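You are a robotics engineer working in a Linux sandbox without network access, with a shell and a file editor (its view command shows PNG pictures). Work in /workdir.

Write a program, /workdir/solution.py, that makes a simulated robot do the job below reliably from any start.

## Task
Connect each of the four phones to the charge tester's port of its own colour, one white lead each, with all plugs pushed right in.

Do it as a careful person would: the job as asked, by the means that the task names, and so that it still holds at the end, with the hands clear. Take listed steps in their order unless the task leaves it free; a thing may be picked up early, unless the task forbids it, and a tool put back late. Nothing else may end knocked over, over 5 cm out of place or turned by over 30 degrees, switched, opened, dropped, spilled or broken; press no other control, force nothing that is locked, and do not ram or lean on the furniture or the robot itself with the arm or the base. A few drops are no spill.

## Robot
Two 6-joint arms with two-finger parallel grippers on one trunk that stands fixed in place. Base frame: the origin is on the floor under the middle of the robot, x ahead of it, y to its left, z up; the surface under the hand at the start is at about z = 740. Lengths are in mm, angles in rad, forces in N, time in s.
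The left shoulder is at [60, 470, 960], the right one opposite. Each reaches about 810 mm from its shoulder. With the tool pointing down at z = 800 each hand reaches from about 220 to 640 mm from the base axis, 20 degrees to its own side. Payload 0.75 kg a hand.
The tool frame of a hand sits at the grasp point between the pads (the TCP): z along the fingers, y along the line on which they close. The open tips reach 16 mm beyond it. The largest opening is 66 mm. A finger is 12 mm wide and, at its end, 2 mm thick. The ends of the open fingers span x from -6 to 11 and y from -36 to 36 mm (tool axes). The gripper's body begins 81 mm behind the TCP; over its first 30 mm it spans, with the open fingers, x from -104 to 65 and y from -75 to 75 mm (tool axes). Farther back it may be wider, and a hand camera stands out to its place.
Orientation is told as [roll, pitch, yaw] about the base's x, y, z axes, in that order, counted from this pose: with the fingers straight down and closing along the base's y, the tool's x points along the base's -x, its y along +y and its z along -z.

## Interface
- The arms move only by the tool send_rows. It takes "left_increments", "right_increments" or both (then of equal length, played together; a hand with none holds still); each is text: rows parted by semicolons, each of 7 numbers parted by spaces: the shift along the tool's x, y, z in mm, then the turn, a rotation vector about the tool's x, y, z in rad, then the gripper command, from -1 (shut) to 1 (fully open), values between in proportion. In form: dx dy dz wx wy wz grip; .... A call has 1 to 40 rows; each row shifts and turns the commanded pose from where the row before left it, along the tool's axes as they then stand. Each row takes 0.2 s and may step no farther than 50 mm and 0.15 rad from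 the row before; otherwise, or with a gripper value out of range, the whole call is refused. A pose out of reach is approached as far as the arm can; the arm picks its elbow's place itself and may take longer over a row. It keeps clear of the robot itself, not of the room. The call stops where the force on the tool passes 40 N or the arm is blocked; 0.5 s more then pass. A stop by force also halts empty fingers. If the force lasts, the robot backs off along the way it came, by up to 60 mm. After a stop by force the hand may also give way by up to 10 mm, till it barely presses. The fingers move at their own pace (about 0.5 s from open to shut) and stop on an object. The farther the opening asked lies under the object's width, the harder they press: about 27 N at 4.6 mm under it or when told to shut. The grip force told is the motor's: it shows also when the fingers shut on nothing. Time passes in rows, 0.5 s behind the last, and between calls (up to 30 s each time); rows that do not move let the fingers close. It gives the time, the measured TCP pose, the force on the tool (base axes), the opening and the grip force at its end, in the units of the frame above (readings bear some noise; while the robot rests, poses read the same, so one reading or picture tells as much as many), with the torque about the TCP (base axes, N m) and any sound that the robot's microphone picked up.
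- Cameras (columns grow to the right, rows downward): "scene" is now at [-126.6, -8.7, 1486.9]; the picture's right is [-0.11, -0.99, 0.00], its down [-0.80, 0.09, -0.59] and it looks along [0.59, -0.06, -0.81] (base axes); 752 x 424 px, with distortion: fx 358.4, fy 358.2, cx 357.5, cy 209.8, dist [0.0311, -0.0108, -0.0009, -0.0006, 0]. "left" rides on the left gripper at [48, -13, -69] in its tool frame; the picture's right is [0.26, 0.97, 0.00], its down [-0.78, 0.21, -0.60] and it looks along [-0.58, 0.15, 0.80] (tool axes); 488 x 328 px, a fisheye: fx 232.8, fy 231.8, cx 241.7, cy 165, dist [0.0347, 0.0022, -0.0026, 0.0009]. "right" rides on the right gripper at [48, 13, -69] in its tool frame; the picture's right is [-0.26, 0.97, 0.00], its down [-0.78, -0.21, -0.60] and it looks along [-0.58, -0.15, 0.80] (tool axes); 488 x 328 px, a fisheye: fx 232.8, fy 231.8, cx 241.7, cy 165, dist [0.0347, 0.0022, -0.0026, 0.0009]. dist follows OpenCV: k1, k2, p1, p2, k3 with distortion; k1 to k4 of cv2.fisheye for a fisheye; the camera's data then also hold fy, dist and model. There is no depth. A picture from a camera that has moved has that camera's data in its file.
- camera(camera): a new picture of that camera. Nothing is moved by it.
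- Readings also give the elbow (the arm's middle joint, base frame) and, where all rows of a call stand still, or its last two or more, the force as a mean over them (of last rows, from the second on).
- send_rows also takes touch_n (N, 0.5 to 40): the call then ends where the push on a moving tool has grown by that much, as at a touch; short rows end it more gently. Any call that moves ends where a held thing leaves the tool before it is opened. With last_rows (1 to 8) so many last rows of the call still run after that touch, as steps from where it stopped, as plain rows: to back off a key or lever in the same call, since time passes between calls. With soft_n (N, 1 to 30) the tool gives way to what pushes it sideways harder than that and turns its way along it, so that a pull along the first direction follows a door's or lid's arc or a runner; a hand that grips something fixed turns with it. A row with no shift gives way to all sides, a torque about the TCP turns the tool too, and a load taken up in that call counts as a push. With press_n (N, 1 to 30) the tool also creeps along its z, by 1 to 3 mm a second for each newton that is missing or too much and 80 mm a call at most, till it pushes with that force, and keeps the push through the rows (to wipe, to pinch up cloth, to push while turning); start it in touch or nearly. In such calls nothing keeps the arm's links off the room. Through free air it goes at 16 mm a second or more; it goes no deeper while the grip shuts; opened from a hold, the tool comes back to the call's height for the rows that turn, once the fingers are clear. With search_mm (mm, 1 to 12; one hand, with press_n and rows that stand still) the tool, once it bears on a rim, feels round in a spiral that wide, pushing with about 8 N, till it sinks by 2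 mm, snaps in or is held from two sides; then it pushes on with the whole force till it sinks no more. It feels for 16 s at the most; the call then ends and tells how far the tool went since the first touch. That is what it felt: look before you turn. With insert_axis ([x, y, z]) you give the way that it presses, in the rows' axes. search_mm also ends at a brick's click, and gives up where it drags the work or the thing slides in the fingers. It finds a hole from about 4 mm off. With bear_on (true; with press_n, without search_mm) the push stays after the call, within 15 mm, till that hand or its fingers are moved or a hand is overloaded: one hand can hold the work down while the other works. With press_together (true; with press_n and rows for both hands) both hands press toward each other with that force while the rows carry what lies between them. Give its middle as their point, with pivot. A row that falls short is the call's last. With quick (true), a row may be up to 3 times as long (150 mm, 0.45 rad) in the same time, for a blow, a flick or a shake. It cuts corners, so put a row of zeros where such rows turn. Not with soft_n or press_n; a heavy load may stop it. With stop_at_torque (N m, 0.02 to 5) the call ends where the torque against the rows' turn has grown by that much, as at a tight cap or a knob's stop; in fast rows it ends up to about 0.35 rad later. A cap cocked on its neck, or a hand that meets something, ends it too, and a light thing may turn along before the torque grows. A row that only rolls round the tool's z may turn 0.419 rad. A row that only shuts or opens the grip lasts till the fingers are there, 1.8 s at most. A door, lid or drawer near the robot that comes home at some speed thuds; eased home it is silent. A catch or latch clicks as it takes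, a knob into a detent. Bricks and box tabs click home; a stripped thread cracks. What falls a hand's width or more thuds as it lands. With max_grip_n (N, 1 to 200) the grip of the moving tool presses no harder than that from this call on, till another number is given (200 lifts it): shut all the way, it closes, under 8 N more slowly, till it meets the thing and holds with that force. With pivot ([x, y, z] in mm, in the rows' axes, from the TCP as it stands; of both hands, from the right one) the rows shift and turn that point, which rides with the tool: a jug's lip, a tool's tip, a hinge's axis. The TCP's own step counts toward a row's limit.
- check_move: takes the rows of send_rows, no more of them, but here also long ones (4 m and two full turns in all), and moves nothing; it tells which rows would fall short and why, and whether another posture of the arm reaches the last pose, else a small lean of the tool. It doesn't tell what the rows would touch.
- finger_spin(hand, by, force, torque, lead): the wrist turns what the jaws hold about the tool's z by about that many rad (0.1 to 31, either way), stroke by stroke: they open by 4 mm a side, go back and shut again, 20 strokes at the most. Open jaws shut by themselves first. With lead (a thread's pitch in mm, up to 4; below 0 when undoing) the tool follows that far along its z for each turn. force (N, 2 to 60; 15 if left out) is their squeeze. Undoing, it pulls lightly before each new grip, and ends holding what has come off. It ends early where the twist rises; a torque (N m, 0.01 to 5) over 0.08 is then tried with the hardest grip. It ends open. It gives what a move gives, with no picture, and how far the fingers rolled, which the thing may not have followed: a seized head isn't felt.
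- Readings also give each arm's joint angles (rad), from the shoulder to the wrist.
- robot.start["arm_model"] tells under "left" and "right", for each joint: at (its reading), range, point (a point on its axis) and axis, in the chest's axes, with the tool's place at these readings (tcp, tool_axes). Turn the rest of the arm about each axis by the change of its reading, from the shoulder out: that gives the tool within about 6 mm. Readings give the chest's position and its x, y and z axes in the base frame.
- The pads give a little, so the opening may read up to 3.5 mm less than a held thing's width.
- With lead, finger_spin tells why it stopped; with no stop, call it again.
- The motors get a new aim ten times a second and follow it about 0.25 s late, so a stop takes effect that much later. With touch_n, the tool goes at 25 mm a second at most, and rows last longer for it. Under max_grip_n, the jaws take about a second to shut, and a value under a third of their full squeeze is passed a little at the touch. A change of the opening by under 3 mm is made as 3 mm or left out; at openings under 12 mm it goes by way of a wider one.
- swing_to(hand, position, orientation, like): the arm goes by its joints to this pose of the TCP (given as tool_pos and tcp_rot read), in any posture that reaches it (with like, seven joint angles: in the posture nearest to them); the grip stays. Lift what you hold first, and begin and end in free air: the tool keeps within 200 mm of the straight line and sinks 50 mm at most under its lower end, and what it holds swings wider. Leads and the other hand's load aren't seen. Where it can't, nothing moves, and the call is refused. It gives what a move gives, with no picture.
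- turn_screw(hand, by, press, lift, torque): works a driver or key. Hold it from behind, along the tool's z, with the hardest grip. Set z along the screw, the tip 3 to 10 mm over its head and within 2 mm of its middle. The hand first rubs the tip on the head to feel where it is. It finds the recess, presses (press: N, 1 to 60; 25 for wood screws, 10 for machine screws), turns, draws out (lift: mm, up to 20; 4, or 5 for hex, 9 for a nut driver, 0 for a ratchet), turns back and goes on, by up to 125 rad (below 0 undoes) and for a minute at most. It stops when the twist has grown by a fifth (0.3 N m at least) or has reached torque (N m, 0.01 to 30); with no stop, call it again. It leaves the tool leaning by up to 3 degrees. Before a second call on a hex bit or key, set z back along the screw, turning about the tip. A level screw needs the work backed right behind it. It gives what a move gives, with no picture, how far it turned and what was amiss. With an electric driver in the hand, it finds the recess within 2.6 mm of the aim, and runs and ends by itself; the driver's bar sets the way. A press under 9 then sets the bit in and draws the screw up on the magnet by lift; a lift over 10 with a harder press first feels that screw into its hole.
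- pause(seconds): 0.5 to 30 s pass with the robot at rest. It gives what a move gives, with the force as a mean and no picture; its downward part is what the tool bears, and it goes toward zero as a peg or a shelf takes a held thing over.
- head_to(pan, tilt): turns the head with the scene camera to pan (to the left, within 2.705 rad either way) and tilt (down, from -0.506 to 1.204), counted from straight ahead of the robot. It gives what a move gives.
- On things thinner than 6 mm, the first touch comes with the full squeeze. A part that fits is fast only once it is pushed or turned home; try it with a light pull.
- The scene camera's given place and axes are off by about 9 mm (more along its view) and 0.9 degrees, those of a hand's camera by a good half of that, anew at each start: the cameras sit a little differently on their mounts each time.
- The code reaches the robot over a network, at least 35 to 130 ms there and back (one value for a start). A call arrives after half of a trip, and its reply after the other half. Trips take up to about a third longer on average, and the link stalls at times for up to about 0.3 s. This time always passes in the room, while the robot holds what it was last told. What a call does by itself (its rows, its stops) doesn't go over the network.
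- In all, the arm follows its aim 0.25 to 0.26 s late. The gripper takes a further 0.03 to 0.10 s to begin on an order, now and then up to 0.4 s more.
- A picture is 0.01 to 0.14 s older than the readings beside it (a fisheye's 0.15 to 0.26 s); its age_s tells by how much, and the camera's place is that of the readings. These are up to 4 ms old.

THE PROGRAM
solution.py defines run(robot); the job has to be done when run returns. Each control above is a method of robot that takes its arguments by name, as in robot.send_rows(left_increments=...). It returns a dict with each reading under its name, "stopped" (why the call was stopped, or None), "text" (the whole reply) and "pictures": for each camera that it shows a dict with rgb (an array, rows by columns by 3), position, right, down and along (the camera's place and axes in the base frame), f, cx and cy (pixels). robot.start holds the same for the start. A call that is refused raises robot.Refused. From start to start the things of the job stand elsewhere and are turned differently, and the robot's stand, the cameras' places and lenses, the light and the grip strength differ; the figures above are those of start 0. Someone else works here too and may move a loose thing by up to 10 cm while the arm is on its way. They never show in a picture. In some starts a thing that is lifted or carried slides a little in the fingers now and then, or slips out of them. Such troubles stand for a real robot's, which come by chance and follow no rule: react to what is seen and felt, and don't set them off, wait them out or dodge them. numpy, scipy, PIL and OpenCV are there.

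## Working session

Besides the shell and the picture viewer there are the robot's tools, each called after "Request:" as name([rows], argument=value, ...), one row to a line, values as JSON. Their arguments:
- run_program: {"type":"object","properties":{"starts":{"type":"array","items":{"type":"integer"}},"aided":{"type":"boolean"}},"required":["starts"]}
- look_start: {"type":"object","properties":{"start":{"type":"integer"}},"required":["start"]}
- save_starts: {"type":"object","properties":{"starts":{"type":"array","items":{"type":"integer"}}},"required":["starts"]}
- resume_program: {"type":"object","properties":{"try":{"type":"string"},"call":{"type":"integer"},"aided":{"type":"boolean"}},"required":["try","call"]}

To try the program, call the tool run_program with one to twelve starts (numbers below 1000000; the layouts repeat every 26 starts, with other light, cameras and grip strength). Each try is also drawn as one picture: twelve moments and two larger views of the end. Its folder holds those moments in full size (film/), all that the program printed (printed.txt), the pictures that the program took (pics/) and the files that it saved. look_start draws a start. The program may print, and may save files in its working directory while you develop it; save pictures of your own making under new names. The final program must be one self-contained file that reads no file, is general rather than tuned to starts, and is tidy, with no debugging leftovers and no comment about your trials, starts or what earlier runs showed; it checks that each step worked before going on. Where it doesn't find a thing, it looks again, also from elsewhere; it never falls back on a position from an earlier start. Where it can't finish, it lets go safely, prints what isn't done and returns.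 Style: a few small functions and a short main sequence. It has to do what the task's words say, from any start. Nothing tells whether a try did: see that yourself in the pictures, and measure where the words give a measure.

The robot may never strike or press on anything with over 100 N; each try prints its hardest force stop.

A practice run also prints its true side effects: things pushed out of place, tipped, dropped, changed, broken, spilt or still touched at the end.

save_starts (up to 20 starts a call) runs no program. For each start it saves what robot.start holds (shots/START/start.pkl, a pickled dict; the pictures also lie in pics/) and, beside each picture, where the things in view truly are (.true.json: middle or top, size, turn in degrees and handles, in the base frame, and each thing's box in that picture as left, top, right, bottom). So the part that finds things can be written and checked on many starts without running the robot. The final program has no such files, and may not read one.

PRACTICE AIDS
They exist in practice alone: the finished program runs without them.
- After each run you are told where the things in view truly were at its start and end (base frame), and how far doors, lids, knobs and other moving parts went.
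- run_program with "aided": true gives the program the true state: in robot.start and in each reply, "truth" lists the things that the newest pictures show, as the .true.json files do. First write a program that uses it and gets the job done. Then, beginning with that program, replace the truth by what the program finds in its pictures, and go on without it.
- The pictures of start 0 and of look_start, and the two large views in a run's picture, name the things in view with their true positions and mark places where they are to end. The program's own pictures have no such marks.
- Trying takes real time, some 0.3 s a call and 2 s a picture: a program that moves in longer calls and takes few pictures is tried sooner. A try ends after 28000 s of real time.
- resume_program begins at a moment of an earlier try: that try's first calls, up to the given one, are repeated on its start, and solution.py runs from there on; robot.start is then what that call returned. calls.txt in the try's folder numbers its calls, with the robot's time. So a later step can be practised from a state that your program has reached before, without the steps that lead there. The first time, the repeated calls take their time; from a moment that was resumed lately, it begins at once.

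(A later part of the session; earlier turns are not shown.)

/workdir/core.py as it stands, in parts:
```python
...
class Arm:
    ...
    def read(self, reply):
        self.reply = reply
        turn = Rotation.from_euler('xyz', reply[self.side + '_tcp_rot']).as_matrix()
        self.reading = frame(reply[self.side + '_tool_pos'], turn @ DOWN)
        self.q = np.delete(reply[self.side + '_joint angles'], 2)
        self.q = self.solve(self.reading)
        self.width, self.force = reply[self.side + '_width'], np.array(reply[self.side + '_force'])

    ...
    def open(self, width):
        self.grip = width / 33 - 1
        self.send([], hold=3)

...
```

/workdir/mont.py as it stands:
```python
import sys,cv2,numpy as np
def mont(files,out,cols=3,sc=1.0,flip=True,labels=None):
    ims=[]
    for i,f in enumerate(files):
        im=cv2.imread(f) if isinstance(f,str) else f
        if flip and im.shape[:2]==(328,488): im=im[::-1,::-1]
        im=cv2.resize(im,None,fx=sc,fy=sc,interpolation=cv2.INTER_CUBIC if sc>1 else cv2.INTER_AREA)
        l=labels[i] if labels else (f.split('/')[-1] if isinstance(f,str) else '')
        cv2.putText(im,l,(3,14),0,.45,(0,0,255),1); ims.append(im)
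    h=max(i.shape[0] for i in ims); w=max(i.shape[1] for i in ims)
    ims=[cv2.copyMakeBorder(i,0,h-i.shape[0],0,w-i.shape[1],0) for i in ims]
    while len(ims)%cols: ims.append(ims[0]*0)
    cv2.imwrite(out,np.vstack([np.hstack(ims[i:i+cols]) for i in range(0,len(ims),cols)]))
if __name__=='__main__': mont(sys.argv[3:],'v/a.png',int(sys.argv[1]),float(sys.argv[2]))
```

```bash
cd /workdir; ls; cat core.py; cat dbg.py
```

```text
core.py
crop.py
dbg.py
dims.pkl
fx.py
geo.py
kin.py
lib0.py
mont.py
pics
pics0.pkl
runs
shots
solution.py
start0
t1.py
t2.py
t3.py
t4.py
t5.py
t6.py
t7.py
t8.py
v
zoom.py
import cv2
import numpy as np
from numpy.linalg import inv, norm
from scipy.optimize import linear_sum_assignment
from scipy.spatial.transform import Rotation

X, Y, Z = np.eye(3)
DOWN = np.diag([-1.0, 1.0, -1.0])
TABLE = 740


# ---------------------------------------------------------------- geometry

def frame(place=(0, 0, 0), axes=np.eye(3)):
    pose = np.eye(4)
    pose[:3, :3], pose[:3, 3] = axes, place
    return pose


def twist(v):
    return frame(v[:3], cv2.Rodrigues(np.array(v[3:6], float))[0])


def untwist(pose):
    return np.r_[pose[:3, 3], Rotation.from_matrix(pose[:3, :3]).as_rotvec()]


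def level(place, yaw=0.0):
    return twist([*place, 0, 0, yaw])


def heading(pose):
    return np.arctan2(pose[1, 0], pose[0, 0])


def carry(pose, points):
    return np.asarray(points) @ pose[:3, :3].T + pose[:3, 3]


def gap(pose, goal):
    """Shift and turn, in the outer axes, that lead from pose to goal."""
    return np.r_[goal[:3, 3] - pose[:3, 3], Rotation.from_matrix(goal[:3, :3] @ pose[:3, :3].T).as_rotvec()]


def leaning(place, yaw, tilt):
    """Hand pose with the middle of the fingertips at place, leaning back by tilt."""
    return level(place, yaw) @ twist([0, 0, 0, 0, -tilt, 0]) @ frame(axes=DOWN) @ frame(-PAD)


# ---------------------------------------------------------------- pictures

class View:
    """One picture with its lens; pose is the camera's place in the frame of the work."""

    def __init__(self, shot):
        self.shot = shot
        self.rgb = shot['rgb'].astype(np.float32)
        self.fisheye = shot['model'] == 'fisheye'
        axes = np.column_stack([shot['right'], shot['down'], shot['along']])
        self.pose = frame(shot['position'], Rotation.from_matrix(axes).as_matrix())

    def project(self, p):
        s, k = self.shot, self.shot['dist']
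        if self.fisheye:
            r = np.hypot(p[..., 0], p[..., 1]) + 1e-9
            t = np.arctan2(r, p[..., 2])
            scale = t * np.polyval([*k[::-1], 1], t * t) / r
            x, y = p[..., 0] * scale, p[..., 1] * scale
        else:
            a, b = p[..., 0] / p[..., 2], p[..., 1] / p[..., 2]
            r = a * a + b * b
            scale = np.polyval([k[4], k[1], k[0], 1], r)
            x = a * scale + 2 * k[2] * a * b + k[3] * (r + 2 * a * a)
            y = b * scale + 2 * k[3] * a * b + k[2] * (r + 2 * b * b)
        return np.stack([x * s['f'] + s['cx'], y * s['fy'] + s['cy']], -1)

    def inside(self, uv):
        h, w = self.rgb.shape[:2]
        return (uv > 3).all(-1) & (uv[..., 0] < w - 4) & (uv[..., 1] < h - 4)


def sample(image, uv):
    flat = uv.reshape(-1, 2).astype(np.float32)
    rows = np.resize(flat, (len(flat) // 1000 + 1, 1000, 2))
    out = cv2.remap(image, rows, None, cv2.INTER_LINEAR, borderMode=cv2.BORDER_REPLICATE)
    return out.reshape(-1, *image.shape[2:])[:len(flat)].reshape(uv.shape[:-1] + image.shape[2:])


# ---------------------------------------------------------------- outlines of the things
# An outline is an array of edge points. Each row holds the place, the edge's direction, the way
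# inward, the side from which it shows, the change of colour inward and how exact that must be.

SHADE = dict(red=(200, 50, 45), green=(40, 150, 70), blue=(35, 80, 190), yellow=(210, 185, 50),
             front=(170, 180, 178), top=(235, 238, 235), dark=(40, 42, 46), mat=(75, 155, 160),
             display=(105, 120, 105), light=(110, 170, 170), white=(175, 130, 135), steel=(135, 125, 130))
PAD = np.array([4.3, 0.0, 16.0])


def edge(a, b, count, inner, outer, inward, facing, strict=0.7):
    a, b = np.array(a, float), np.array(b, float)
    change = np.subtract(SHADE[inner], SHADE[outer])
    rest = np.r_[(b - a) / norm(b - a), inward, facing, change / norm(change), strict]
    return np.c_[a + np.outer((np.arange(count) + 0.5) / count, b - a), np.tile(rest, (count, 1))]


def panel(mid, u, v, size, corner, counts, inner, outer):
    hu, hv, facing = size[0] / 2, size[1] / 2, np.cross(v, u)
    edges = []
    for s in (-1, 1):
        a, b = mid + s * hv * v, mid + s * hu * u
        edges += [edge(a - (hu - corner) * u, a + (hu - corner) * u, counts[0], inner, outer, -s * v, facing),
                  edge(b - (hv - corner) * v, b + (hv - corner) * v, counts[1], inner, outer, -s * u, facing)]
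    return edges


TESTER_PORTS = dict(red=69, yellow=23, green=-23, blue=-69)
CRADLE_SLOTS = (245, 153, -153, -245)


def bench_outline(phones):
    """Tester, phones and cradles; the origin is on the table under the middle of the tester's front."""
    edges = [edge([109, -90, 62.1], [109, 90, 62.1], 20, 'top', 'mat', -X, Z)]
    for colour, y in TESTER_PORTS.items():
        edges += panel(np.array([0, y, 32.1]), Y, Z, (37.3, 27.2), 4, (10, 5), colour, 'front')
        edges += panel(np.array([0, y, 32]), Y, Z, (13, 5.3), 1, (6, 3), 'dark', colour)
        edges += panel(np.array([15.3, y, 62.1]), Y, X, (36.9, 21.5), 3, (8, 5), colour, 'top')
        edges += panel(np.array([52.7, y, 62.1]), Y, X, (36.6, 30), 3, (8, 5), 'display', 'top')
    for colour, y in phones.items():
        edges += panel(np.array([68, y, 36]), Y, X, (60.6, 128.6), 8, (14, 16), 'dark', colour)
        edges += panel(np.array([0, y, 29]), Y, Z, (9.3, 4.2), 1, (5, 2), 'dark', colour)
        edges += [edge([0, y - 13, 22], [0, y + 13, 22], 6, colour, 'dark', Z, -X)]
        edges += [edge([12, y + s * 34, 36], [124, y + s * 34, 36], 16, colour, 'dark', -s * Y, -s * Y) for s in (-1, 1)]
    edges += [edge([-5.4, y - 85, 0], [-5.4, y + 85, 0], 30, 'dark', 'mat', Z, -X) for y in (-199, 199)]
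    return np.vstack(edges)


def finger_outline(width):
    edges = []
    for s in (-1, 1):
        rear, front = np.array([9.1, s * width / 2, 16]), np.array([-0.6, s * width / 2, 16])
        up_front, up_rear = np.array([-0.349, s * 0.096, -1]), np.array([0.208, s * 0.419, -1])
        outer = rear + s * 2.24 * Y
        edges += [edge(front + 2 * up_front, front + 48 * up_front, 24, 'dark', 'light', X + s * Y, -Z),
                  edge(rear - 1.5 * X, front + 1.5 * X, 6, 'dark', 'light', s * Y - Z, -Z),
                  edge(outer + 2 * up_rear, outer + 30 * up_rear, 16, 'dark', 'light', -X, -Z)]
    return np.vstack(edges)


def finger_mask(view, mount, width):
    """Pixels that the fingers may cover."""
    mask = np.zeros(view.rgb.shape[:2], np.uint8)
    corners = np.array([[9.1, 0, 16], [-0.6, 0, 16], [9.1, 2.2, 16], [-0.6, 2.2, 16], [-25, 6.7, -54], [-25, 32, -54],
                        [20, 5, -36], [20, 26, -36], [20, 6.7, -54], [20, 32, -54]])
    pairs = np.linspace(corners[:, None], corners[None], 6).reshape(-1, 3)
    for s in (-1, 1):
        uv = view.project(carry(inv(mount), (pairs + Y * width / 2) * [1, s, 1]))
        cv2.fillConvexPoly(mask, cv2.convexHull(uv.round().astype(np.int32)), 1)
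    return cv2.dilate(mask, np.ones((3, 3), np.uint8))


PLUGS = dict(large=dict(body=(24, 16, 9), shell=(9, 12.4, 4.6)), small=dict(body=(24, 12, 8), shell=(7, 8.5, 3.4)))


def plug_outline(kind, eye):
    """Outline of a plug as seen from eye; the origin is where the shell leaves the body."""
    radius, size, edges = 1.8, np.array(PLUGS[kind]['body']), []
    half, axes = size / 2 - radius, np.eye(3)
    for a, count in enumerate((10, 8, 3)):
        i, j = (a + 1) % 3, (a + 2) % 3
        for si, sj in ((1, 1), (1, -1), (-1, 1), (-1, -1)):
            core = si * half[i] * axes[i] + sj * half[j] * axes[j] - X * size[0] / 2
            sight = (eye - core) * (1 - axes[a])
            rise, sight = radius / norm(sight), sight / norm(sight)
            for s in (-1, 1):
                n = sight * rise + s * np.cross(axes[a], sight) * np.sqrt(1 - rise ** 2)
                if min(n[i] * si, n[j] * sj) >= 0:
                    mid, span = core + radius * n, 0.9 * half[a] * axes[a]
                    edges.append(edge(mid - span, mid + span, count, 'white', 'mat', -n, sight, 0))
    length, width, height = PLUGS[kind]['shell']
    tip = np.array([length - 0.6, 0, height / 2 - 0.3])
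    edges.append(edge(tip - 0.3 * width * Y, tip + 0.3 * width * Y, 5, 'steel', 'mat', -X, Z, 0.5))
    return np.vstack(edges)


# ---------------------------------------------------------------- fitting outlines to pictures

def lay(view, pose, outline, mask=None):
    """Pixels and inward normals of the edge points that show, for a thing at pose in the camera's frame."""
    points, axes = carry(pose, outline[:, :3]), pose[:3, :3].T
    uv = view.project(points)
    along = view.project(points + 0.1 * outline[:, 3:6] @ axes) - uv
    inward = view.project(points + 0.1 * outline[:, 6:9] @ axes) - uv
    normal = along[:, ::-1] * [-1, 1] / (norm(along, axis=1, keepdims=True) + 1e-12)
    normal *= np.sign((normal * inward).sum(1, keepdims=True))
    shows = (outline[:, 9:12] @ axes * points).sum(1) < -0.12 * norm(points, axis=1)
    shows &= view.inside(uv) & (points[:, 2] > 15)
    if mask is not None:
        shows &= sample(mask, uv) == 0
    return outline[shows], uv[shows], normal[shows]


def contrast(change, outline):
    along = (change * outline[..., 12:15]).sum(-1)
    return along * (along > outline[..., 15] * norm(change, axis=-1))


def seek_edges(view, outline, uv, normal, reach):
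    """Offset along each normal to the edge of the expected colours, and whether there is one."""
    steps = np.arange(-reach - 1, reach + 1.01, 0.5)
    profile = sample(view.rgb, uv[:, None] + steps[:, None] * normal[:, None])
    slope, steps = (profile[:, 4:] - profile[:, :-4]) / 2, steps[2:-2]
    strength, plain = contrast(slope, outline[:, None]), (slope * outline[:, None, 12:15]).sum(-1)
    best = np.argmax(strength * np.exp(-0.5 * (steps / reach) ** 2), 1).clip(1, len(steps) - 2)
    left, mid, right = (plain[np.arange(len(best)), best + k] for k in (-1, 0, 1))
    offset = steps[best] + 0.5 * np.clip(0.5 * (left - right) / np.minimum(left - 2 * mid + right, -1e-6), -1, 1)
    return offset, (strength[np.arange(len(best)), best] > 5) & (abs(offset) < reach - 0.6)


def best_guess(view, guesses, outline, mask=None, blur=1.5):
    """The one among many nearby poses under which the outline meets the most contrast."""
    outline, _, normal = lay(view, guesses[len(guesses) // 2], outline, mask)
    uv = view.project(np.einsum('gij,nj->gni', guesses[:, :3, :3], outline[:, :3]) + guesses[:, None, :3, 3])
    image = cv2.GaussianBlur(view.rgb, (0, 0), blur)
    change = sample(image, uv + blur * normal) - sample(image, uv - blur * normal)
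    return guesses[np.minimum(contrast(change, outline), 40).sum(1).argmax()]


def grid(*spans):
    """All twists within +-span in each part; a span is (extent, step)."""
    axes = [np.arange(-round(extent / step), round(extent / step) + 1) * step for extent, step in spans]
    v = np.stack(np.meshgrid(*axes, indexing='ij'), -1).reshape(-1, 6)
    poses = np.tile(np.eye(4), (len(v), 1, 1))
    poses[:, :3, 3], poses[:, :3, :3] = v[:, :3], Rotation.from_rotvec(v[:, 3:]).as_matrix()
    return poses


def fit(view, outline, prior, spread, first=None, mask=None, reaches=(4, 3, 2, 2)):
    """Pose of a thing in the camera's frame, near prior with the covariance spread (in the thing's axes).

    Gives the pose, its covariance, the share of the edge points in view that fit, and their number.
    """
    pose, weight = prior if first is None else first, inv(spread)
    for reach in reaches:
        edges, uv, normal = lay(view, pose, outline, mask)
        if len(edges) < 8:
            return prior, spread, 0.0, 0
        offset, found = seek_edges(view, edges, uv, normal, reach)
        target = (uv * normal).sum(1) + offset
        for _ in range(4):
            def across(p):
                return (view.project(carry(p, edges[:, :3])) * normal).sum(1)
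            now = across(pose)
            slope = np.stack([across(pose @ nudge) - now for nudge in NUDGES], 1) / 1e-5
            miss = target - now
            trust = found / (1 + (4 * miss / reach) ** 2) ** 2 / (reach / 3) ** 2
            hessian = slope.T @ (slope * trust[:, None]) + weight
            pose = pose @ twist(np.linalg.solve(hessian, slope.T @ (trust * miss) - weight @ untwist(inv(prior) @ pose)))
    good = found & (abs(miss) < 0.7)
    return pose, inv(hessian), good.mean(), good.sum()


NUDGES = [twist(1e-5 * v) for v in np.eye(6)]
STILL = (0, 1)


def likeness(rgb, colour):
    """How strongly pixels show the hue of a colour, whatever their brightness."""
    hue = np.subtract(SHADE[colour], np.mean(SHADE[colour]))
    tint = (rgb - rgb.mean(-1, keepdims=True)) / (rgb.mean(-1, keepdims=True) + 20)
    along = tint @ hue / norm(hue)
    return np.minimum(along, 0.6) - 1.5 * np.sqrt(np.maximum((tint ** 2).sum(-1) - along ** 2, 0))


def find_bench(view):
    """Pose of the tester in the base frame and the slot of each phone, from the scene camera; None if unseen."""
    poses = grid((200, 5), (320, 5), STILL, STILL, STILL, (0.48, 0.08))
    poses[:, :3, 3] += [520, 0, TABLE]
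    score = 0
    for colour, y in TESTER_PORTS.items():
        spots = np.array([[15, y - 10, 62, 1], [15, y + 10, 62, 1], [0, y - 12, 32, 1], [0, y + 12, 32, 1]])
        uv = view.project(carry(inv(view.pose), (poses @ spots.T)[:, :3].transpose(0, 2, 1)))
        score = score + likeness(sample(view.rgb, uv), colour).mean(1)
    seen = inv(view.pose) @ poses[score.argmax()]
    spread = np.diag([10, 10, 4, 0.01, 0.01, 0.1]) ** 2
    seen, _, share, _ = fit(view, bench_outline({}), seen, spread)
    rims = np.array([[(x, y + side, 36) for x in range(15, 125, 5) for side in (-32, 32)] for y in CRADLE_SLOTS])
    rgb = sample(view.rgb, view.project(carry(seen, rims)))
    votes = np.array([np.percentile(likeness(rgb, colour), 70, axis=1) for colour in TESTER_PORTS])
    slots = linear_sum_assignment(-votes)[1]
    phones = {colour: CRADLE_SLOTS[slot] for colour, slot in zip(TESTER_PORTS, slots)}
    seen, _, share, count = fit(view, bench_outline(phones), seen, spread, reaches=(2, 2))
    debug('bench', round(score.max(), 2), round(share, 2), count, votes[range(4), slots], phones, untwist(view.pose @ seen))
    return (view.pose @ seen, phones) if share > 0.45 and votes[range(4), slots].min() > 0 else None


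# ---------------------------------------------------------------- the arms

class Arm:
    """One arm with its camera. A Kalman filter learns from each picture how the readings differ from the truth.

    Its state is the bench's place and yaw (4), the joints' offsets (6) and what remains at the hand (6).
    """

    def __init__(self, robot, side):
        self.robot, self.side, self.sign = robot, side, 1 if side == 'left' else -1
        model, real = robot.start['arm_model'][side], [0, 1, 3, 4, 5, 6]
        chest = np.array(robot.start['chest position'])
        self.zero, self.limits = np.array(model['at'])[real], np.array(model['range'])[real]
        self.points, axes = np.array(model['point'])[real] + chest, np.array(model['axis'])[real]
        self.axes = axes / norm(axes, axis=1, keepdims=True)
        self.home = frame(model['tcp'] + chest, Rotation.from_matrix(np.transpose(model['tool_axes'])).as_matrix())
        self.grip = 1.0
        self.read(robot.start)
        self.command = self.reading
        self.mount = inv(self.reading) @ View(robot.start['pictures'][side]).pose
        self.state, self.bench = np.zeros(16), None
        self.spread = np.diag(np.r_[15, 15, 5, 0.03, 0.015, 0.015, 0.015, 0.06, 0.03, 0.1, 2, 2, 2, [0.01] * 3] ** 2)
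        self.seen_at = self.q

    def read(self, reply):
        self.reply = reply
        turn = Rotation.from_euler('xyz', reply[self.side + '_tcp_rot']).as_matrix()
        self.reading = frame(reply[self.side + '_tool_pos'], turn @ DOWN)
        self.q = np.delete(reply[self.side + '_joint angles'], 2)
        self.q = self.solve(self.reading)
        self.width, self.force = reply[self.side + '_width'], np.array(reply[self.side + '_force'])

    def forward(self, q):
        """Tool pose at the joint angles q, and its Jacobian."""
        pose, axes, points = np.eye(4), [], []
        for axis, point, angle in zip(self.axes, self.points, q - self.zero):
            axes.append(pose[:3, :3] @ axis)
            points.append(carry(pose, point))
            turn = cv2.Rodrigues(axis * angle)[0]
            pose = pose @ frame(point - turn @ point, turn)
        pose = pose @ self.home
        return pose, np.vstack([np.cross(axes, pose[:3, 3] - points).T, np.transpose(axes)])

    def solve(self, goal):
        q = self.q
        for _ in range(40):
            pose, jacobian = self.forward(q)
            step = np.linalg.lstsq(jacobian, gap(pose, goal), rcond=None)[0]
            q = np.clip(q + step * min(1, 0.25 / (abs(step).max() + 1e-12)), *self.limits.T)
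            if abs(step).max() < 1e-6:
                break
        return q

    def hand(self, state=None):
        """True pose of the hand in the bench's frame."""
        s = self.state if state is None else state
        return inv(level(s[:3], s[3])) @ self.forward(self.q + s[4:10])[0] @ twist(s[10:])

    def joints_for(self, hand):
        s = self.state
        return self.solve(level(s[:3], s[3]) @ hand @ inv(twist(s[10:]))) - s[4:10]

    def send(self, goals, hold=0, step=25.0, turn=0.1, **options):
        """Leads the commanded pose through the goals on straight lines."""
        poses = [self.command]
        for goal in goals:
            start, way = poses[-1], gap(poses[-1], goal)
            count = int(max(norm(way[:3]) / step, norm(way[3:]) / turn)) + 1
            poses += [frame(start[:3, 3] + t * way[:3], twist(t * way)[:3, :3] @ start[:3, :3])
                      for t in np.arange(1, count + 1) / count]
        poses += [poses[-1]] * hold
        for first in range(0, len(poses) - 1, 40):
            part = poses[first:first + 41]
            rows = [[*untwist(inv(a) @ b), self.grip] for a, b in zip(part, part[1:])]
            text = '; '.join(' '.join(f'{v:.6f}' for v in row) for row in rows)
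            self.read(self.robot.send_rows(**{self.side + '_increments': text}, **options))
            self.command = part[-1]
            if self.reply['stopped']:
                self.command = self.reading
                return False
        return True

    def move(self, *hands, **options):
        return self.send([self.forward(self.joints_for(hand))[0] for hand in hands], **options)

    def settle(self, hand, within=0.8, tries=8):
        """Corrects the command until the joints, which stick, have brought the fingertips to the pose."""
        for i in range(tries):
            miss = gap(self.hand() @ frame(PAD), hand @ frame(PAD))
            debug('settle', miss[:3], np.degrees(miss[3:]), ((self.solve(self.command) - self.q) * 1e3).round(), ((self.joints_for(hand) - self.q) * 1e3).round())
            if norm(miss[:3]) < within and norm(miss[3:]) < 0.02:
                return True
            self.send([self.forward(self.solve(self.command) + self.joints_for(hand) - self.q)[0]])
        return False

    def open(self, width):
        self.grip = width / 33 - 1
        self.send([], hold=3)

    def picture(self):
        return View(self.robot.camera(camera=self.side)['pictures'][self.side])

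    def calibrate(self, view):
        """Finds the camera's true seat on the hand from the outline of the fingers."""
        fingers, nominal = finger_outline(self.width), inv(self.mount)
        first = best_guess(view, grid((9, 0.75), (9, 0.75), (21, 1.5), STILL, STILL, STILL) @ nominal, fingers)
        pose, _, share, _ = fit(view, fingers, nominal, np.diag([6, 6, 6, 0.005, 0.005, 0.005]) ** 2, first)
        self.mount = inv(pose)
        return share

    def look(self, search=0.0, hidden=None):
        """Takes a picture and updates the filter from the bench's outline in it."""
        view = self.picture()
        moved = min(norm(self.q - self.seen_at), 0.5)
        self.spread[10:, 10:] += np.diag(np.repeat([0.15 + moved, 0.0005 + 0.004 * moved], 3) ** 2)
        self.seen_at = self.q
        before = self.hand()
        slope = np.stack([untwist(self.hand(self.state + 1e-6 * v) @ inv(before)) for v in np.eye(16)], 1) / -1e-6
        spread = slope @ self.spread @ slope.T
        prior, mask = inv(before @ self.mount), finger_mask(view, self.mount, self.width)
        first = prior
        if search:
            turns = grid(STILL, STILL, STILL, (search, 0.01), (search, 0.01), (search, 0.035))
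            first = best_guess(view, turns @ prior, self.bench[::4], mask, 2.0)
        pose, after, share, count = fit(view, self.bench, prior, spread, first, mask, (8, 6, 4, 3, 2, 2) if search else (3, 2, 2))
        debug(self.side, 'look', round(share, 2), count, gap(before @ frame(PAD), inv(self.mount @ pose) @ frame(PAD)) * [1, 1, 1, 57, 57, 57])
        view.good = share > 0.45 and count > 25
        if view.good:
            gain = self.spread @ slope.T @ inv(spread)
            self.spread -= gain @ (spread - after) @ gain.T
            self.state = self.state + gain @ untwist(inv(prior) @ pose)
            self.state[10:] = untwist(twist(self.state[10:]) @ inv(self.hand()) @ inv(self.mount @ pose))
        view.pose, view.mask = self.hand() @ self.mount, mask
        return view
import pickle
np.set_printoptions(precision=2, suppress=True, linewidth=170)
LOG=open('dbg.txt','w')
def debug(*a): print(*a,file=LOG,flush=True)
NPIC=[0]
def overlay(view,name,*things,s=2,mask=True):
    im=cv2.resize(view.shot['rgb'][...,::-1],None,fx=s,fy=s,interpolation=cv2.INTER_CUBIC)
    m=getattr(view,'mask',None)
    for k,(pose,outline) in enumerate(things):
        e,uv,n=lay(view,inv(view.pose)@pose,outline,m if k==0 else None)
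        for u in uv: cv2.circle(im,tuple(int(x) for x in ((u+.5)*s-.5)*16),12,((255,0,255),(0,0,255),(0,255,0))[min(k,2)],-1,cv2.LINE_AA,4)
    if m is not None and mask:
        for c in cv2.findContours(m,cv2.RETR_LIST,cv2.CHAIN_APPROX_NONE)[0]: cv2.polylines(im,[c*s+s//2],True,(0,120,120))
    NPIC[0]+=1
    cv2.imwrite(f'o{NPIC[0]:03d}_{name}.jpg',im[::-1,::-1] if view.fisheye else im,[1,92])
```

```bash
cd /workdir; cat solution.py; cat runs/007_start0/solution.py; ls runs; cat runs/008_start2/dbg.txt; cat crop.py
```

```text
exec(open('/workdir/core.py').read()); exec(open('/workdir/dbg.py').read())
def run(robot):
    arms=[Arm(robot,s) for s in('left','right')]
    for a in arms: a.move(leaning([340,a.sign*330,930],0,0))
    sv=View(robot.camera(camera='scene')['pictures']['scene'])
    bench,phones=find_bench(sv); out=[]
    for a in arms:
        a.state[:4]=*bench[:3,3],heading(bench); a.bench=bench_outline(phones); s=a.sign; yc=-bench[1,3]
        a.move(leaning([-80,yc+s*90,130],0,.2),hold=2); debug(a.calibrate(a.picture()))
        a.look(.18)
        for p,y,t in (([-50,s*200,70],0,.3),([-45,yc+s*40,55],0,.5),([-150,s*170,90],-s*.4,.1)):
            a.move(leaning(p,y,t),hold=2); a.look(.02)
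        for p,t in (([-60,s*120,170],-.2),([-150,s*120,170],-.2),([-100,s*260,170],-.2)):
            a.move(leaning(p,0,t),hold=2); v=a.look(); out.append((v.shot,v.pose,v.mask))
        a.move(leaning([-140,yc+s*340,190],0,0))
    pickle.dump((out,sv.shot,bench),open('survey.pkl','wb'))
exec(open('/workdir/core.py').read()); exec(open('/workdir/dbg.py').read())
def fit_plug(view,kind,pose,sd,first=None):
    for i in range(2):
        out=plug_outline(kind,(inv(pose if first is None else first)@view.pose)[:3,3])
        p,cov,share,n=fit(view,out,inv(view.pose)@pose,np.diag(sd)**2,None if first is None else inv(view.pose)@first,reaches=(6,4) if i==0 else (3,2,2))
        first=view.pose@p
    debug('plug',kind,round(share,2),n,untwist(inv(pose)@first)*[1,1,1,57,57,57],np.sqrt(np.diag(cov))*[1,1,1,57,57,57])
    overlay(view,kind,(np.eye(4),BENCH),(first,out))
    return first
def run(robot):
    bench=frame([478,-25,740]); tilt=np.radians(27)
    L,R=Arm(robot,'left',bench),Arm(robot,'right',bench)
    for a in (L,R): debug(a.calibrate(View(robot.start['pictures'][a.side])),a.mount[:3,3])
    L.move(leaning([-120,330,160],0,tilt))
    a=R
    for p,y,t,s in (([-70,-110,130],0,.2,.18),([-50,-200,70],0,tilt,.03),([-40,-50,50],0,tilt,.02)):
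        a.move(leaning(p,y,t),hold=2); v=a.look(s); overlay(v,'cal',(np.eye(4),BENCH))
    debug(a.state)
    for kind,xy,yaw,port in (('large',(379,-249),21,[0,-69,32]),('small',(413,-343),21,[0,-245,29])):
        H=PLUGS[kind]['body'][2]; S=PLUGS[kind]['shell'][0]
        if kind=='small':
            t=min((t for t in a.reply['truth'] if t['name']=='small plug'),key=lambda t:norm(np.subtract(t['centre'][:2],xy))); debug(t); xy=t['centre'][:2]; yaw=t['yaw']+90
        plug=level([xy[0]-478,xy[1]+25,H/2],np.radians(yaw))@frame(12.5*X)
        hold=leaning([-13,0,-H/2+4.0],0,tilt)
        a.grip=32/33-1
        a.move(frame([-20,0,60])@plug@hold,frame(22*Z)@plug@hold,hold=2); v=a.look()
        plug=fit_plug(v,kind,plug,[3,3,.7,.02,.03,.1])
        a.settle(frame(10*Z)@plug@hold,1.5); a.send([],hold=1); v=a.look()
        plug=fit_plug(v,kind,plug,[1,1,.7,.02,.03,.05])
        a.settle(plug@hold,.8); a.send([],hold=1); v=a.look()
        plug=fit_plug(v,kind,plug,[1,1,.5,.02,.03,.05])
        a.open(0); debug('closed',a.width,a.reply['right_gripper_force']); v=a.look()
        plug=fit_plug(v,kind,plug,[1,1,.5,.02,.03,.05]); held=inv(a.hand())@plug; debug('held',untwist(hold@held)*[1,1,1,57,57,57])
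        a.move(frame(45*Z)@a.hand(),hold=2,step=15); v=a.look()
        plug=fit_plug(v,kind,a.hand()@held,[1,.4,.5,.01,.05,.01]); held=inv(a.hand())@plug
        a.move(frame(port)@frame([-S-30,0,15])@inv(held),frame(port)@frame([-S-15,0,0])@inv(held),hold=2,step=15); v=a.look()
        plug=fit_plug(v,kind,a.hand()@held,[1,.4,.5,.01,.05,.01])
        a.settle(frame(port)@frame([-S-4,0,0])@inv(held),.6); a.send([],hold=1); v=a.look()
        plug=fit_plug(v,kind,a.hand()@held,[1,.4,.5,.01,.05,.01]); debug('tip',carry(a.hand()@held,S*X)-port)
        axis=a.hand()[:3,:3].T@X
        a.send([],hold=5,press_n=20,search_mm=3,insert_axis=[float(x) for x in axis]); debug(a.reply['text']); debug('shoulder',carry(a.hand()@held,0*X)-port)
        v=a.look(); plug=fit_plug(v,kind,a.hand()@held,[1,.4,.5,.01,.05,.01]); debug('shoulder',carry(a.hand()@held,0*X)-port)
        a.open(28); v=a.look(); plug=fit_plug(v,kind,plug,[2,.4,.5,.01,.05,.01]); debug('shoulder',plug[:3,3]-port)
        a.move(frame([-5,0,30])@a.hand(),hold=2); v=a.look(); plug=fit_plug(v,kind,plug,[2,.4,.5,.01,.05,.01]); debug('shoulder',plug[:3,3]-port)
        a.move(leaning([-60,-250,130],0,.1),hold=2); overlay(a.look(),'over',(np.eye(4),BENCH))
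002_start1
004_start0
005_start0
006_start0
006_start4
007_start0
008_start14
008_start2
008_start20
008_start22
008_start25
008_start8
bench 1.99 0.89 757 [0.41 0.32 0.23 0.34] {'red': 245, 'yellow': -153, 'green': 153, 'blue': -245} [ 520.55 -122.01  740.76   -0.01    0.01   -0.01]
0.8695652173913043
left look 0.96 410 [-3.68  5.39  0.57  1.59 -0.87 -0.37]
left look 0.88 265 [ 0.16 -0.57  0.38 -0.1   0.02  0.06]
left look 0.86 290 [-0.27 -0.17 -0.09 -0.05  0.17  0.  ]
left look 0.97 364 [ 0.28  0.44 -0.67  0.14  0.21  0.03]
left look 0.85 210 [-1.94  1.46 -0.57  0.1  -0.13 -0.02]
left look 0.87 294 [ 0.4  -0.02 -0.19  0.09 -0.09 -0.01]
left look 0.73 120 [ 0.75 -1.02  0.47 -0.12 -0.08  0.01]
0.717391304347826
right look 0.9 466 [-6.98  1.34  1.24  0.88  2.4  -0.86]
right look 0.77 185 [-4.88 -1.   -0.82 -0.23 -0.25 -0.01]
right look 0.83 405 [-0.51 -0.35  0.48 -0.03  0.09 -0.17]
right look 0.96 367 [ 0.51  0.21 -0.13 -0.01  0.14  0.07]
right look 0.81 293 [ 0.27  0.08 -0.64 -0.09 -0.19 -0.01]
right look 0.81 302 [-0.34 -0.19 -0.44 -0.02 -0.07 -0.05]
right look 0.64 115 [-0.29 -0.03 -0.24 -0.1  -0.02  0.02]
import sys,glob,cv2
from mont import mont
D=sys.argv[1]; cols=int(sys.argv[2]); mode=sys.argv[3]; fs=[glob.glob(f'{D}/o{int(i):03d}_*')[0] for i in sys.argv[4:]]
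ims=[cv2.imread(f) for f in fs]
if mode=='c': ims=[i[240:560,290:690] for i in ims]; sc=1.1
else: sc=float(mode)
mont(ims,'v/a.png',cols,sc,labels=[f.split('/')[-1] for f in fs])
```

```bash
cd /workdir; for s in 8 14 20 22 25; do echo == $s; cat runs/008_start$s/dbg.txt | cut -c1-130; done; cat mont.py; cat > t9.py <<'E'
exec(open('/workdir/core.py').read())
import pickle,sys
from mont import mont
S=int(sys.argv[1])
out,sc,bench=pickle.load(open(f'runs/008_start{S}/survey.pkl','rb'))
mont([o[0]['rgb'][::-1,::-1,::-1] for o in out],'v/a.png',3,1.2)
E
python t9.py 2
```

```text
== 8
bench 1.98 0.8 693 [0.49 0.35 0.22 0.36] {'red': 245, 'yellow': -153, 'green': 153, 'blue': -245} [532.32 -67.49 730.14   0.     0
0.9021739130434783
left look 0.93 460 [ 1.32  3.63 -8.45  0.07 -0.68  1.  ]
left look 0.89 286 [ 0.46 -0.1  -0.49  0.1  -0.12  0.11]
left look 0.9 373 [ 1.05 -0.27  1.09 -0.03  0.04  0.09]
left look 0.96 375 [ 0.71 -1.24 -0.78 -0.08  0.07 -0.08]
left look 0.84 278 [-0.06  0.47  0.4   0.06 -0.05 -0.11]
left look 0.9 316 [ 0.21  0.25 -0.16 -0.01 -0.05 -0.01]
left look 0.92 156 [-0.32  0.19 -0.01  0.02  0.02 -0.06]
0.7717391304347826
right look 0.92 500 [  4.7    7.82 -10.41   0.37   0.16   3.36]
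right look 0.88 196 [ 1.95 -0.03 -0.49  0.05 -0.19 -0.14]
right look 0.92 435 [ 0.46 -0.07  1.07  0.1  -0.02 -0.01]
right look 0.98 395 [-0.2   0.71 -1.2  -0.16  0.05  0.15]
right look 0.86 298 [-0.37  0.55  0.51  0.04 -0.13 -0.1 ]
right look 0.89 322 [ 0.25 -0.11 -0.82  0.02 -0.    0.07]
right look 0.89 123 [-0.14 -0.03  0.07  0.02 -0.1  -0.05]
== 14
bench 2.14 0.84 729 [0.46 0.36 0.26 0.39] {'red': 245, 'yellow': -153, 'green': 153, 'blue': -245} [510.14 -10.17 733.55   0.01   
0.8152173913043478
left look 0.87 341 [-16.43  14.55  -5.69   0.9   -0.87  -0.61]
left look 0.87 193 [ 0.65 -0.84 -0.06  0.14 -0.05  0.04]
left look 0.9 383 [-0.01 -0.1   0.88 -0.12  0.24 -0.03]
left look 0.94 354 [ 0.12 -0.27 -0.99  0.03  0.08 -0.06]
left look 0.83 310 [-0.92  0.56  0.52  0.04 -0.11  0.03]
left look 0.86 294 [ 0.46 -0.02  0.   -0.   -0.13  0.04]
left look 0.71 112 [-0.21 -0.46  0.06 -0.05 -0.05  0.04]
0.8804347826086957
right look 0.88 497 [-20.72  20.17  -6.02   3.58  -0.53  -5.86]
right look 0.89 226 [ 0.89  0.15  0.32 -0.12 -0.02 -0.05]
right look 0.84 437 [ 0.85  0.46  0.58 -0.04  0.14 -0.19]
right look 0.98 346 [ 1.3  -0.69 -0.05 -0.17  0.07 -0.02]
right look 0.84 359 [-1.25 -0.04  0.55  0.07 -0.13 -0.06]
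right look 0.89 302 [ 0.04  0.09 -0.39 -0.   -0.15  0.01]
right look 0.9 186 [-0.07  0.19 -0.03  0.05  0.02 -0.01]
== 20
bench 2.02 0.78 676 [0.4  0.33 0.2  0.38] {'red': 245, 'yellow': -153, 'green': 153, 'blue': -245} [517.81  18.65 745.09   0.     
0.75
left look 0.96 416 [-9.85 -6.29  5.7  -1.6   0.31 -0.18]
left look 0.83 174 [ 0.16 -0.61  0.2   0.01  0.05 -0.1 ]
left look 0.92 395 [-0.43  0.16  0.12 -0.18  0.14 -0.13]
left look 0.96 411 [ 0.05 -0.23  0.24 -0.06  0.03  0.05]
left look 0.86 275 [-0.57  0.13 -0.68  0.18 -0.02 -0.03]
left look 0.89 340 [ 0.12 -0.22 -0.07 -0.02 -0.11  0.01]
left look 0.89 125 [-0.19  0.08  0.08 -0.   -0.03  0.03]
0.782608695652174
right look 0.81 368 [-9.87 -5.17  6.84 -0.4  -0.73 -3.06]
right look 0.74 154 [-1.07  0.41 -0.37 -0.18 -0.11  0.12]
right look 0.88 353 [-1.49  0.58  0.8   0.19  0.11 -0.13]
right look 0.99 405 [ 0.43  0.19 -0.07  0.06  0.23  0.01]
right look 0.83 258 [-1.53 -0.83 -1.55 -0.2  -0.12  0.07]
right look 0.85 309 [ 0.59  0.    0.25 -0.07 -0.17  0.  ]
right look 0.87 119 [-0.25  0.05 -0.01  0.   -0.11 -0.04]
== 22
bench 1.95 0.77 653 [0.45 0.38 0.16 0.36] {'red': 245, 'yellow': -153, 'green': 153, 'blue': -245} [ 531.7  -140.31  739.     -0. 
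0.9456521739130435
left look 0.94 405 [  2.99 -19.74  -0.17   0.56  -2.19   0.56]
left look 0.88 252 [ 0.21  0.25 -0.38 -0.02  0.04  0.12]
left look 0.91 268 [ 0.03 -0.52  0.5  -0.13  0.08 -0.  ]
left look 0.91 368 [ 0.78  0.77 -0.61  0.14  0.13  0.09]
left look 0.87 223 [ 0.45 -0.93  0.08  0.16 -0.12 -0.33]
left look 0.88 315 [-0.24  0.07 -0.42  0.   -0.02  0.03]
left look 0.88 124 [ 0.43 -0.12  0.72 -0.05 -0.13 -0.  ]
0.7717391304347826
right look 0.86 501 [  4.19 -16.62  -0.07   0.69   0.74  -1.72]
right look 0.85 198 [ 0.22  0.02 -0.59 -0.02 -0.29 -0.13]
right look 0.82 359 [-0.76  0.12  0.36  0.07 -0.09  0.08]
right look 0.93 389 [ 0.23  0.3  -0.99  0.06  0.16 -0.02]
right look 0.81 292 [ 0.08 -0.44 -0.44  0.04 -0.12  0.07]
right look 0.83 311 [ 0.29 -0.11 -0.16  0.02 -0.1  -0.04]
right look 0.83 119 [-0.79 -0.21  0.12 -0.01 -0.16 -0.  ]
== 25
bench 2.06 0.87 755 [0.39 0.34 0.24 0.39] {'red': 245, 'yellow': -153, 'green': 153, 'blue': -245} [530.98 -29.41 747.77  -0.     
0.8478260869565217
left look 0.93 457 [ 5.08 -5.78  8.54  2.93 -3.18 -0.79]
left look 0.78 164 [ 0.67  0.12  0.59  0.15 -0.03  0.09]
left look 0.95 328 [-0.2   0.15 -0.58 -0.06  0.15 -0.03]
left look 0.94 381 [ 0.23  0.42 -0.98  0.06  0.34  0.07]
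left look 0.22 67 [-1.01  2.22 -0.52 -0.07  0.01  0.15]
left look 0.9 331 [-0.13 -0.41  0.02  0.18 -0.19  0.05]
left look 0.88 123 [ 0.32 -0.52  0.53 -0.06 -0.05 -0.02]
0.8369565217391305
right look 0.91 514 [ 2.41 -3.98  7.39  2.76  1.   -2.66]
right look 0.85 192 [-0.48 -1.03  1.07  0.1  -0.15 -0.2 ]
right look 0.9 413 [-0.25 -0.11 -0.45 -0.    0.05  0.03]
right look 0.98 373 [-0.56  0.21 -0.49 -0.08  0.11  0.03]
right look 0.84 294 [-0.46  0.67 -0.14 -0.   -0.06  0.05]
right look 0.9 309 [ 0.17 -0.28 -0.23 -0.07 -0.03  0.04]
right look 0.75 114 [ 0.41  0.04  0.15  0.04 -0.09 -0.01]
import sys,cv2,numpy as np
def mont(files,out,cols=3,sc=1.0,flip=True,labels=None):
    ims=[]
    for i,f in enumerate(files):
        im=cv2.imread(f) if isinstance(f,str) else f
        if flip and im.shape[:2]==(328,488): im=im[::-1,::-1]
        im=cv2.resize(im,None,fx=sc,fy=sc,interpolation=cv2.INTER_CUBIC if sc>1 else cv2.INTER_AREA)
        l=labels[i] if labels else (f.split('/')[-1] if isinstance(f,str) else '')
        cv2.putText(im,l,(3,14),0,.45,(0,0,255),1); ims.append(im)
    h=max(i.shape[0] for i in ims); w=max(i.shape[1] for i in ims)
    ims=[cv2.copyMakeBorder(i,0,h-i.shape[0],0,w-i.shape[1],0) for i in ims]
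    while len(ims)%cols: ims.append(ims[0]*0)
    cv2.imwrite(out,np.vstack([np.hstack(ims[i:i+cols]) for i in range(0,len(ims),cols)]))
if __name__=='__main__': mont(sys.argv[3:],'v/a.png',int(sys.argv[1]),float(sys.argv[2]))
```

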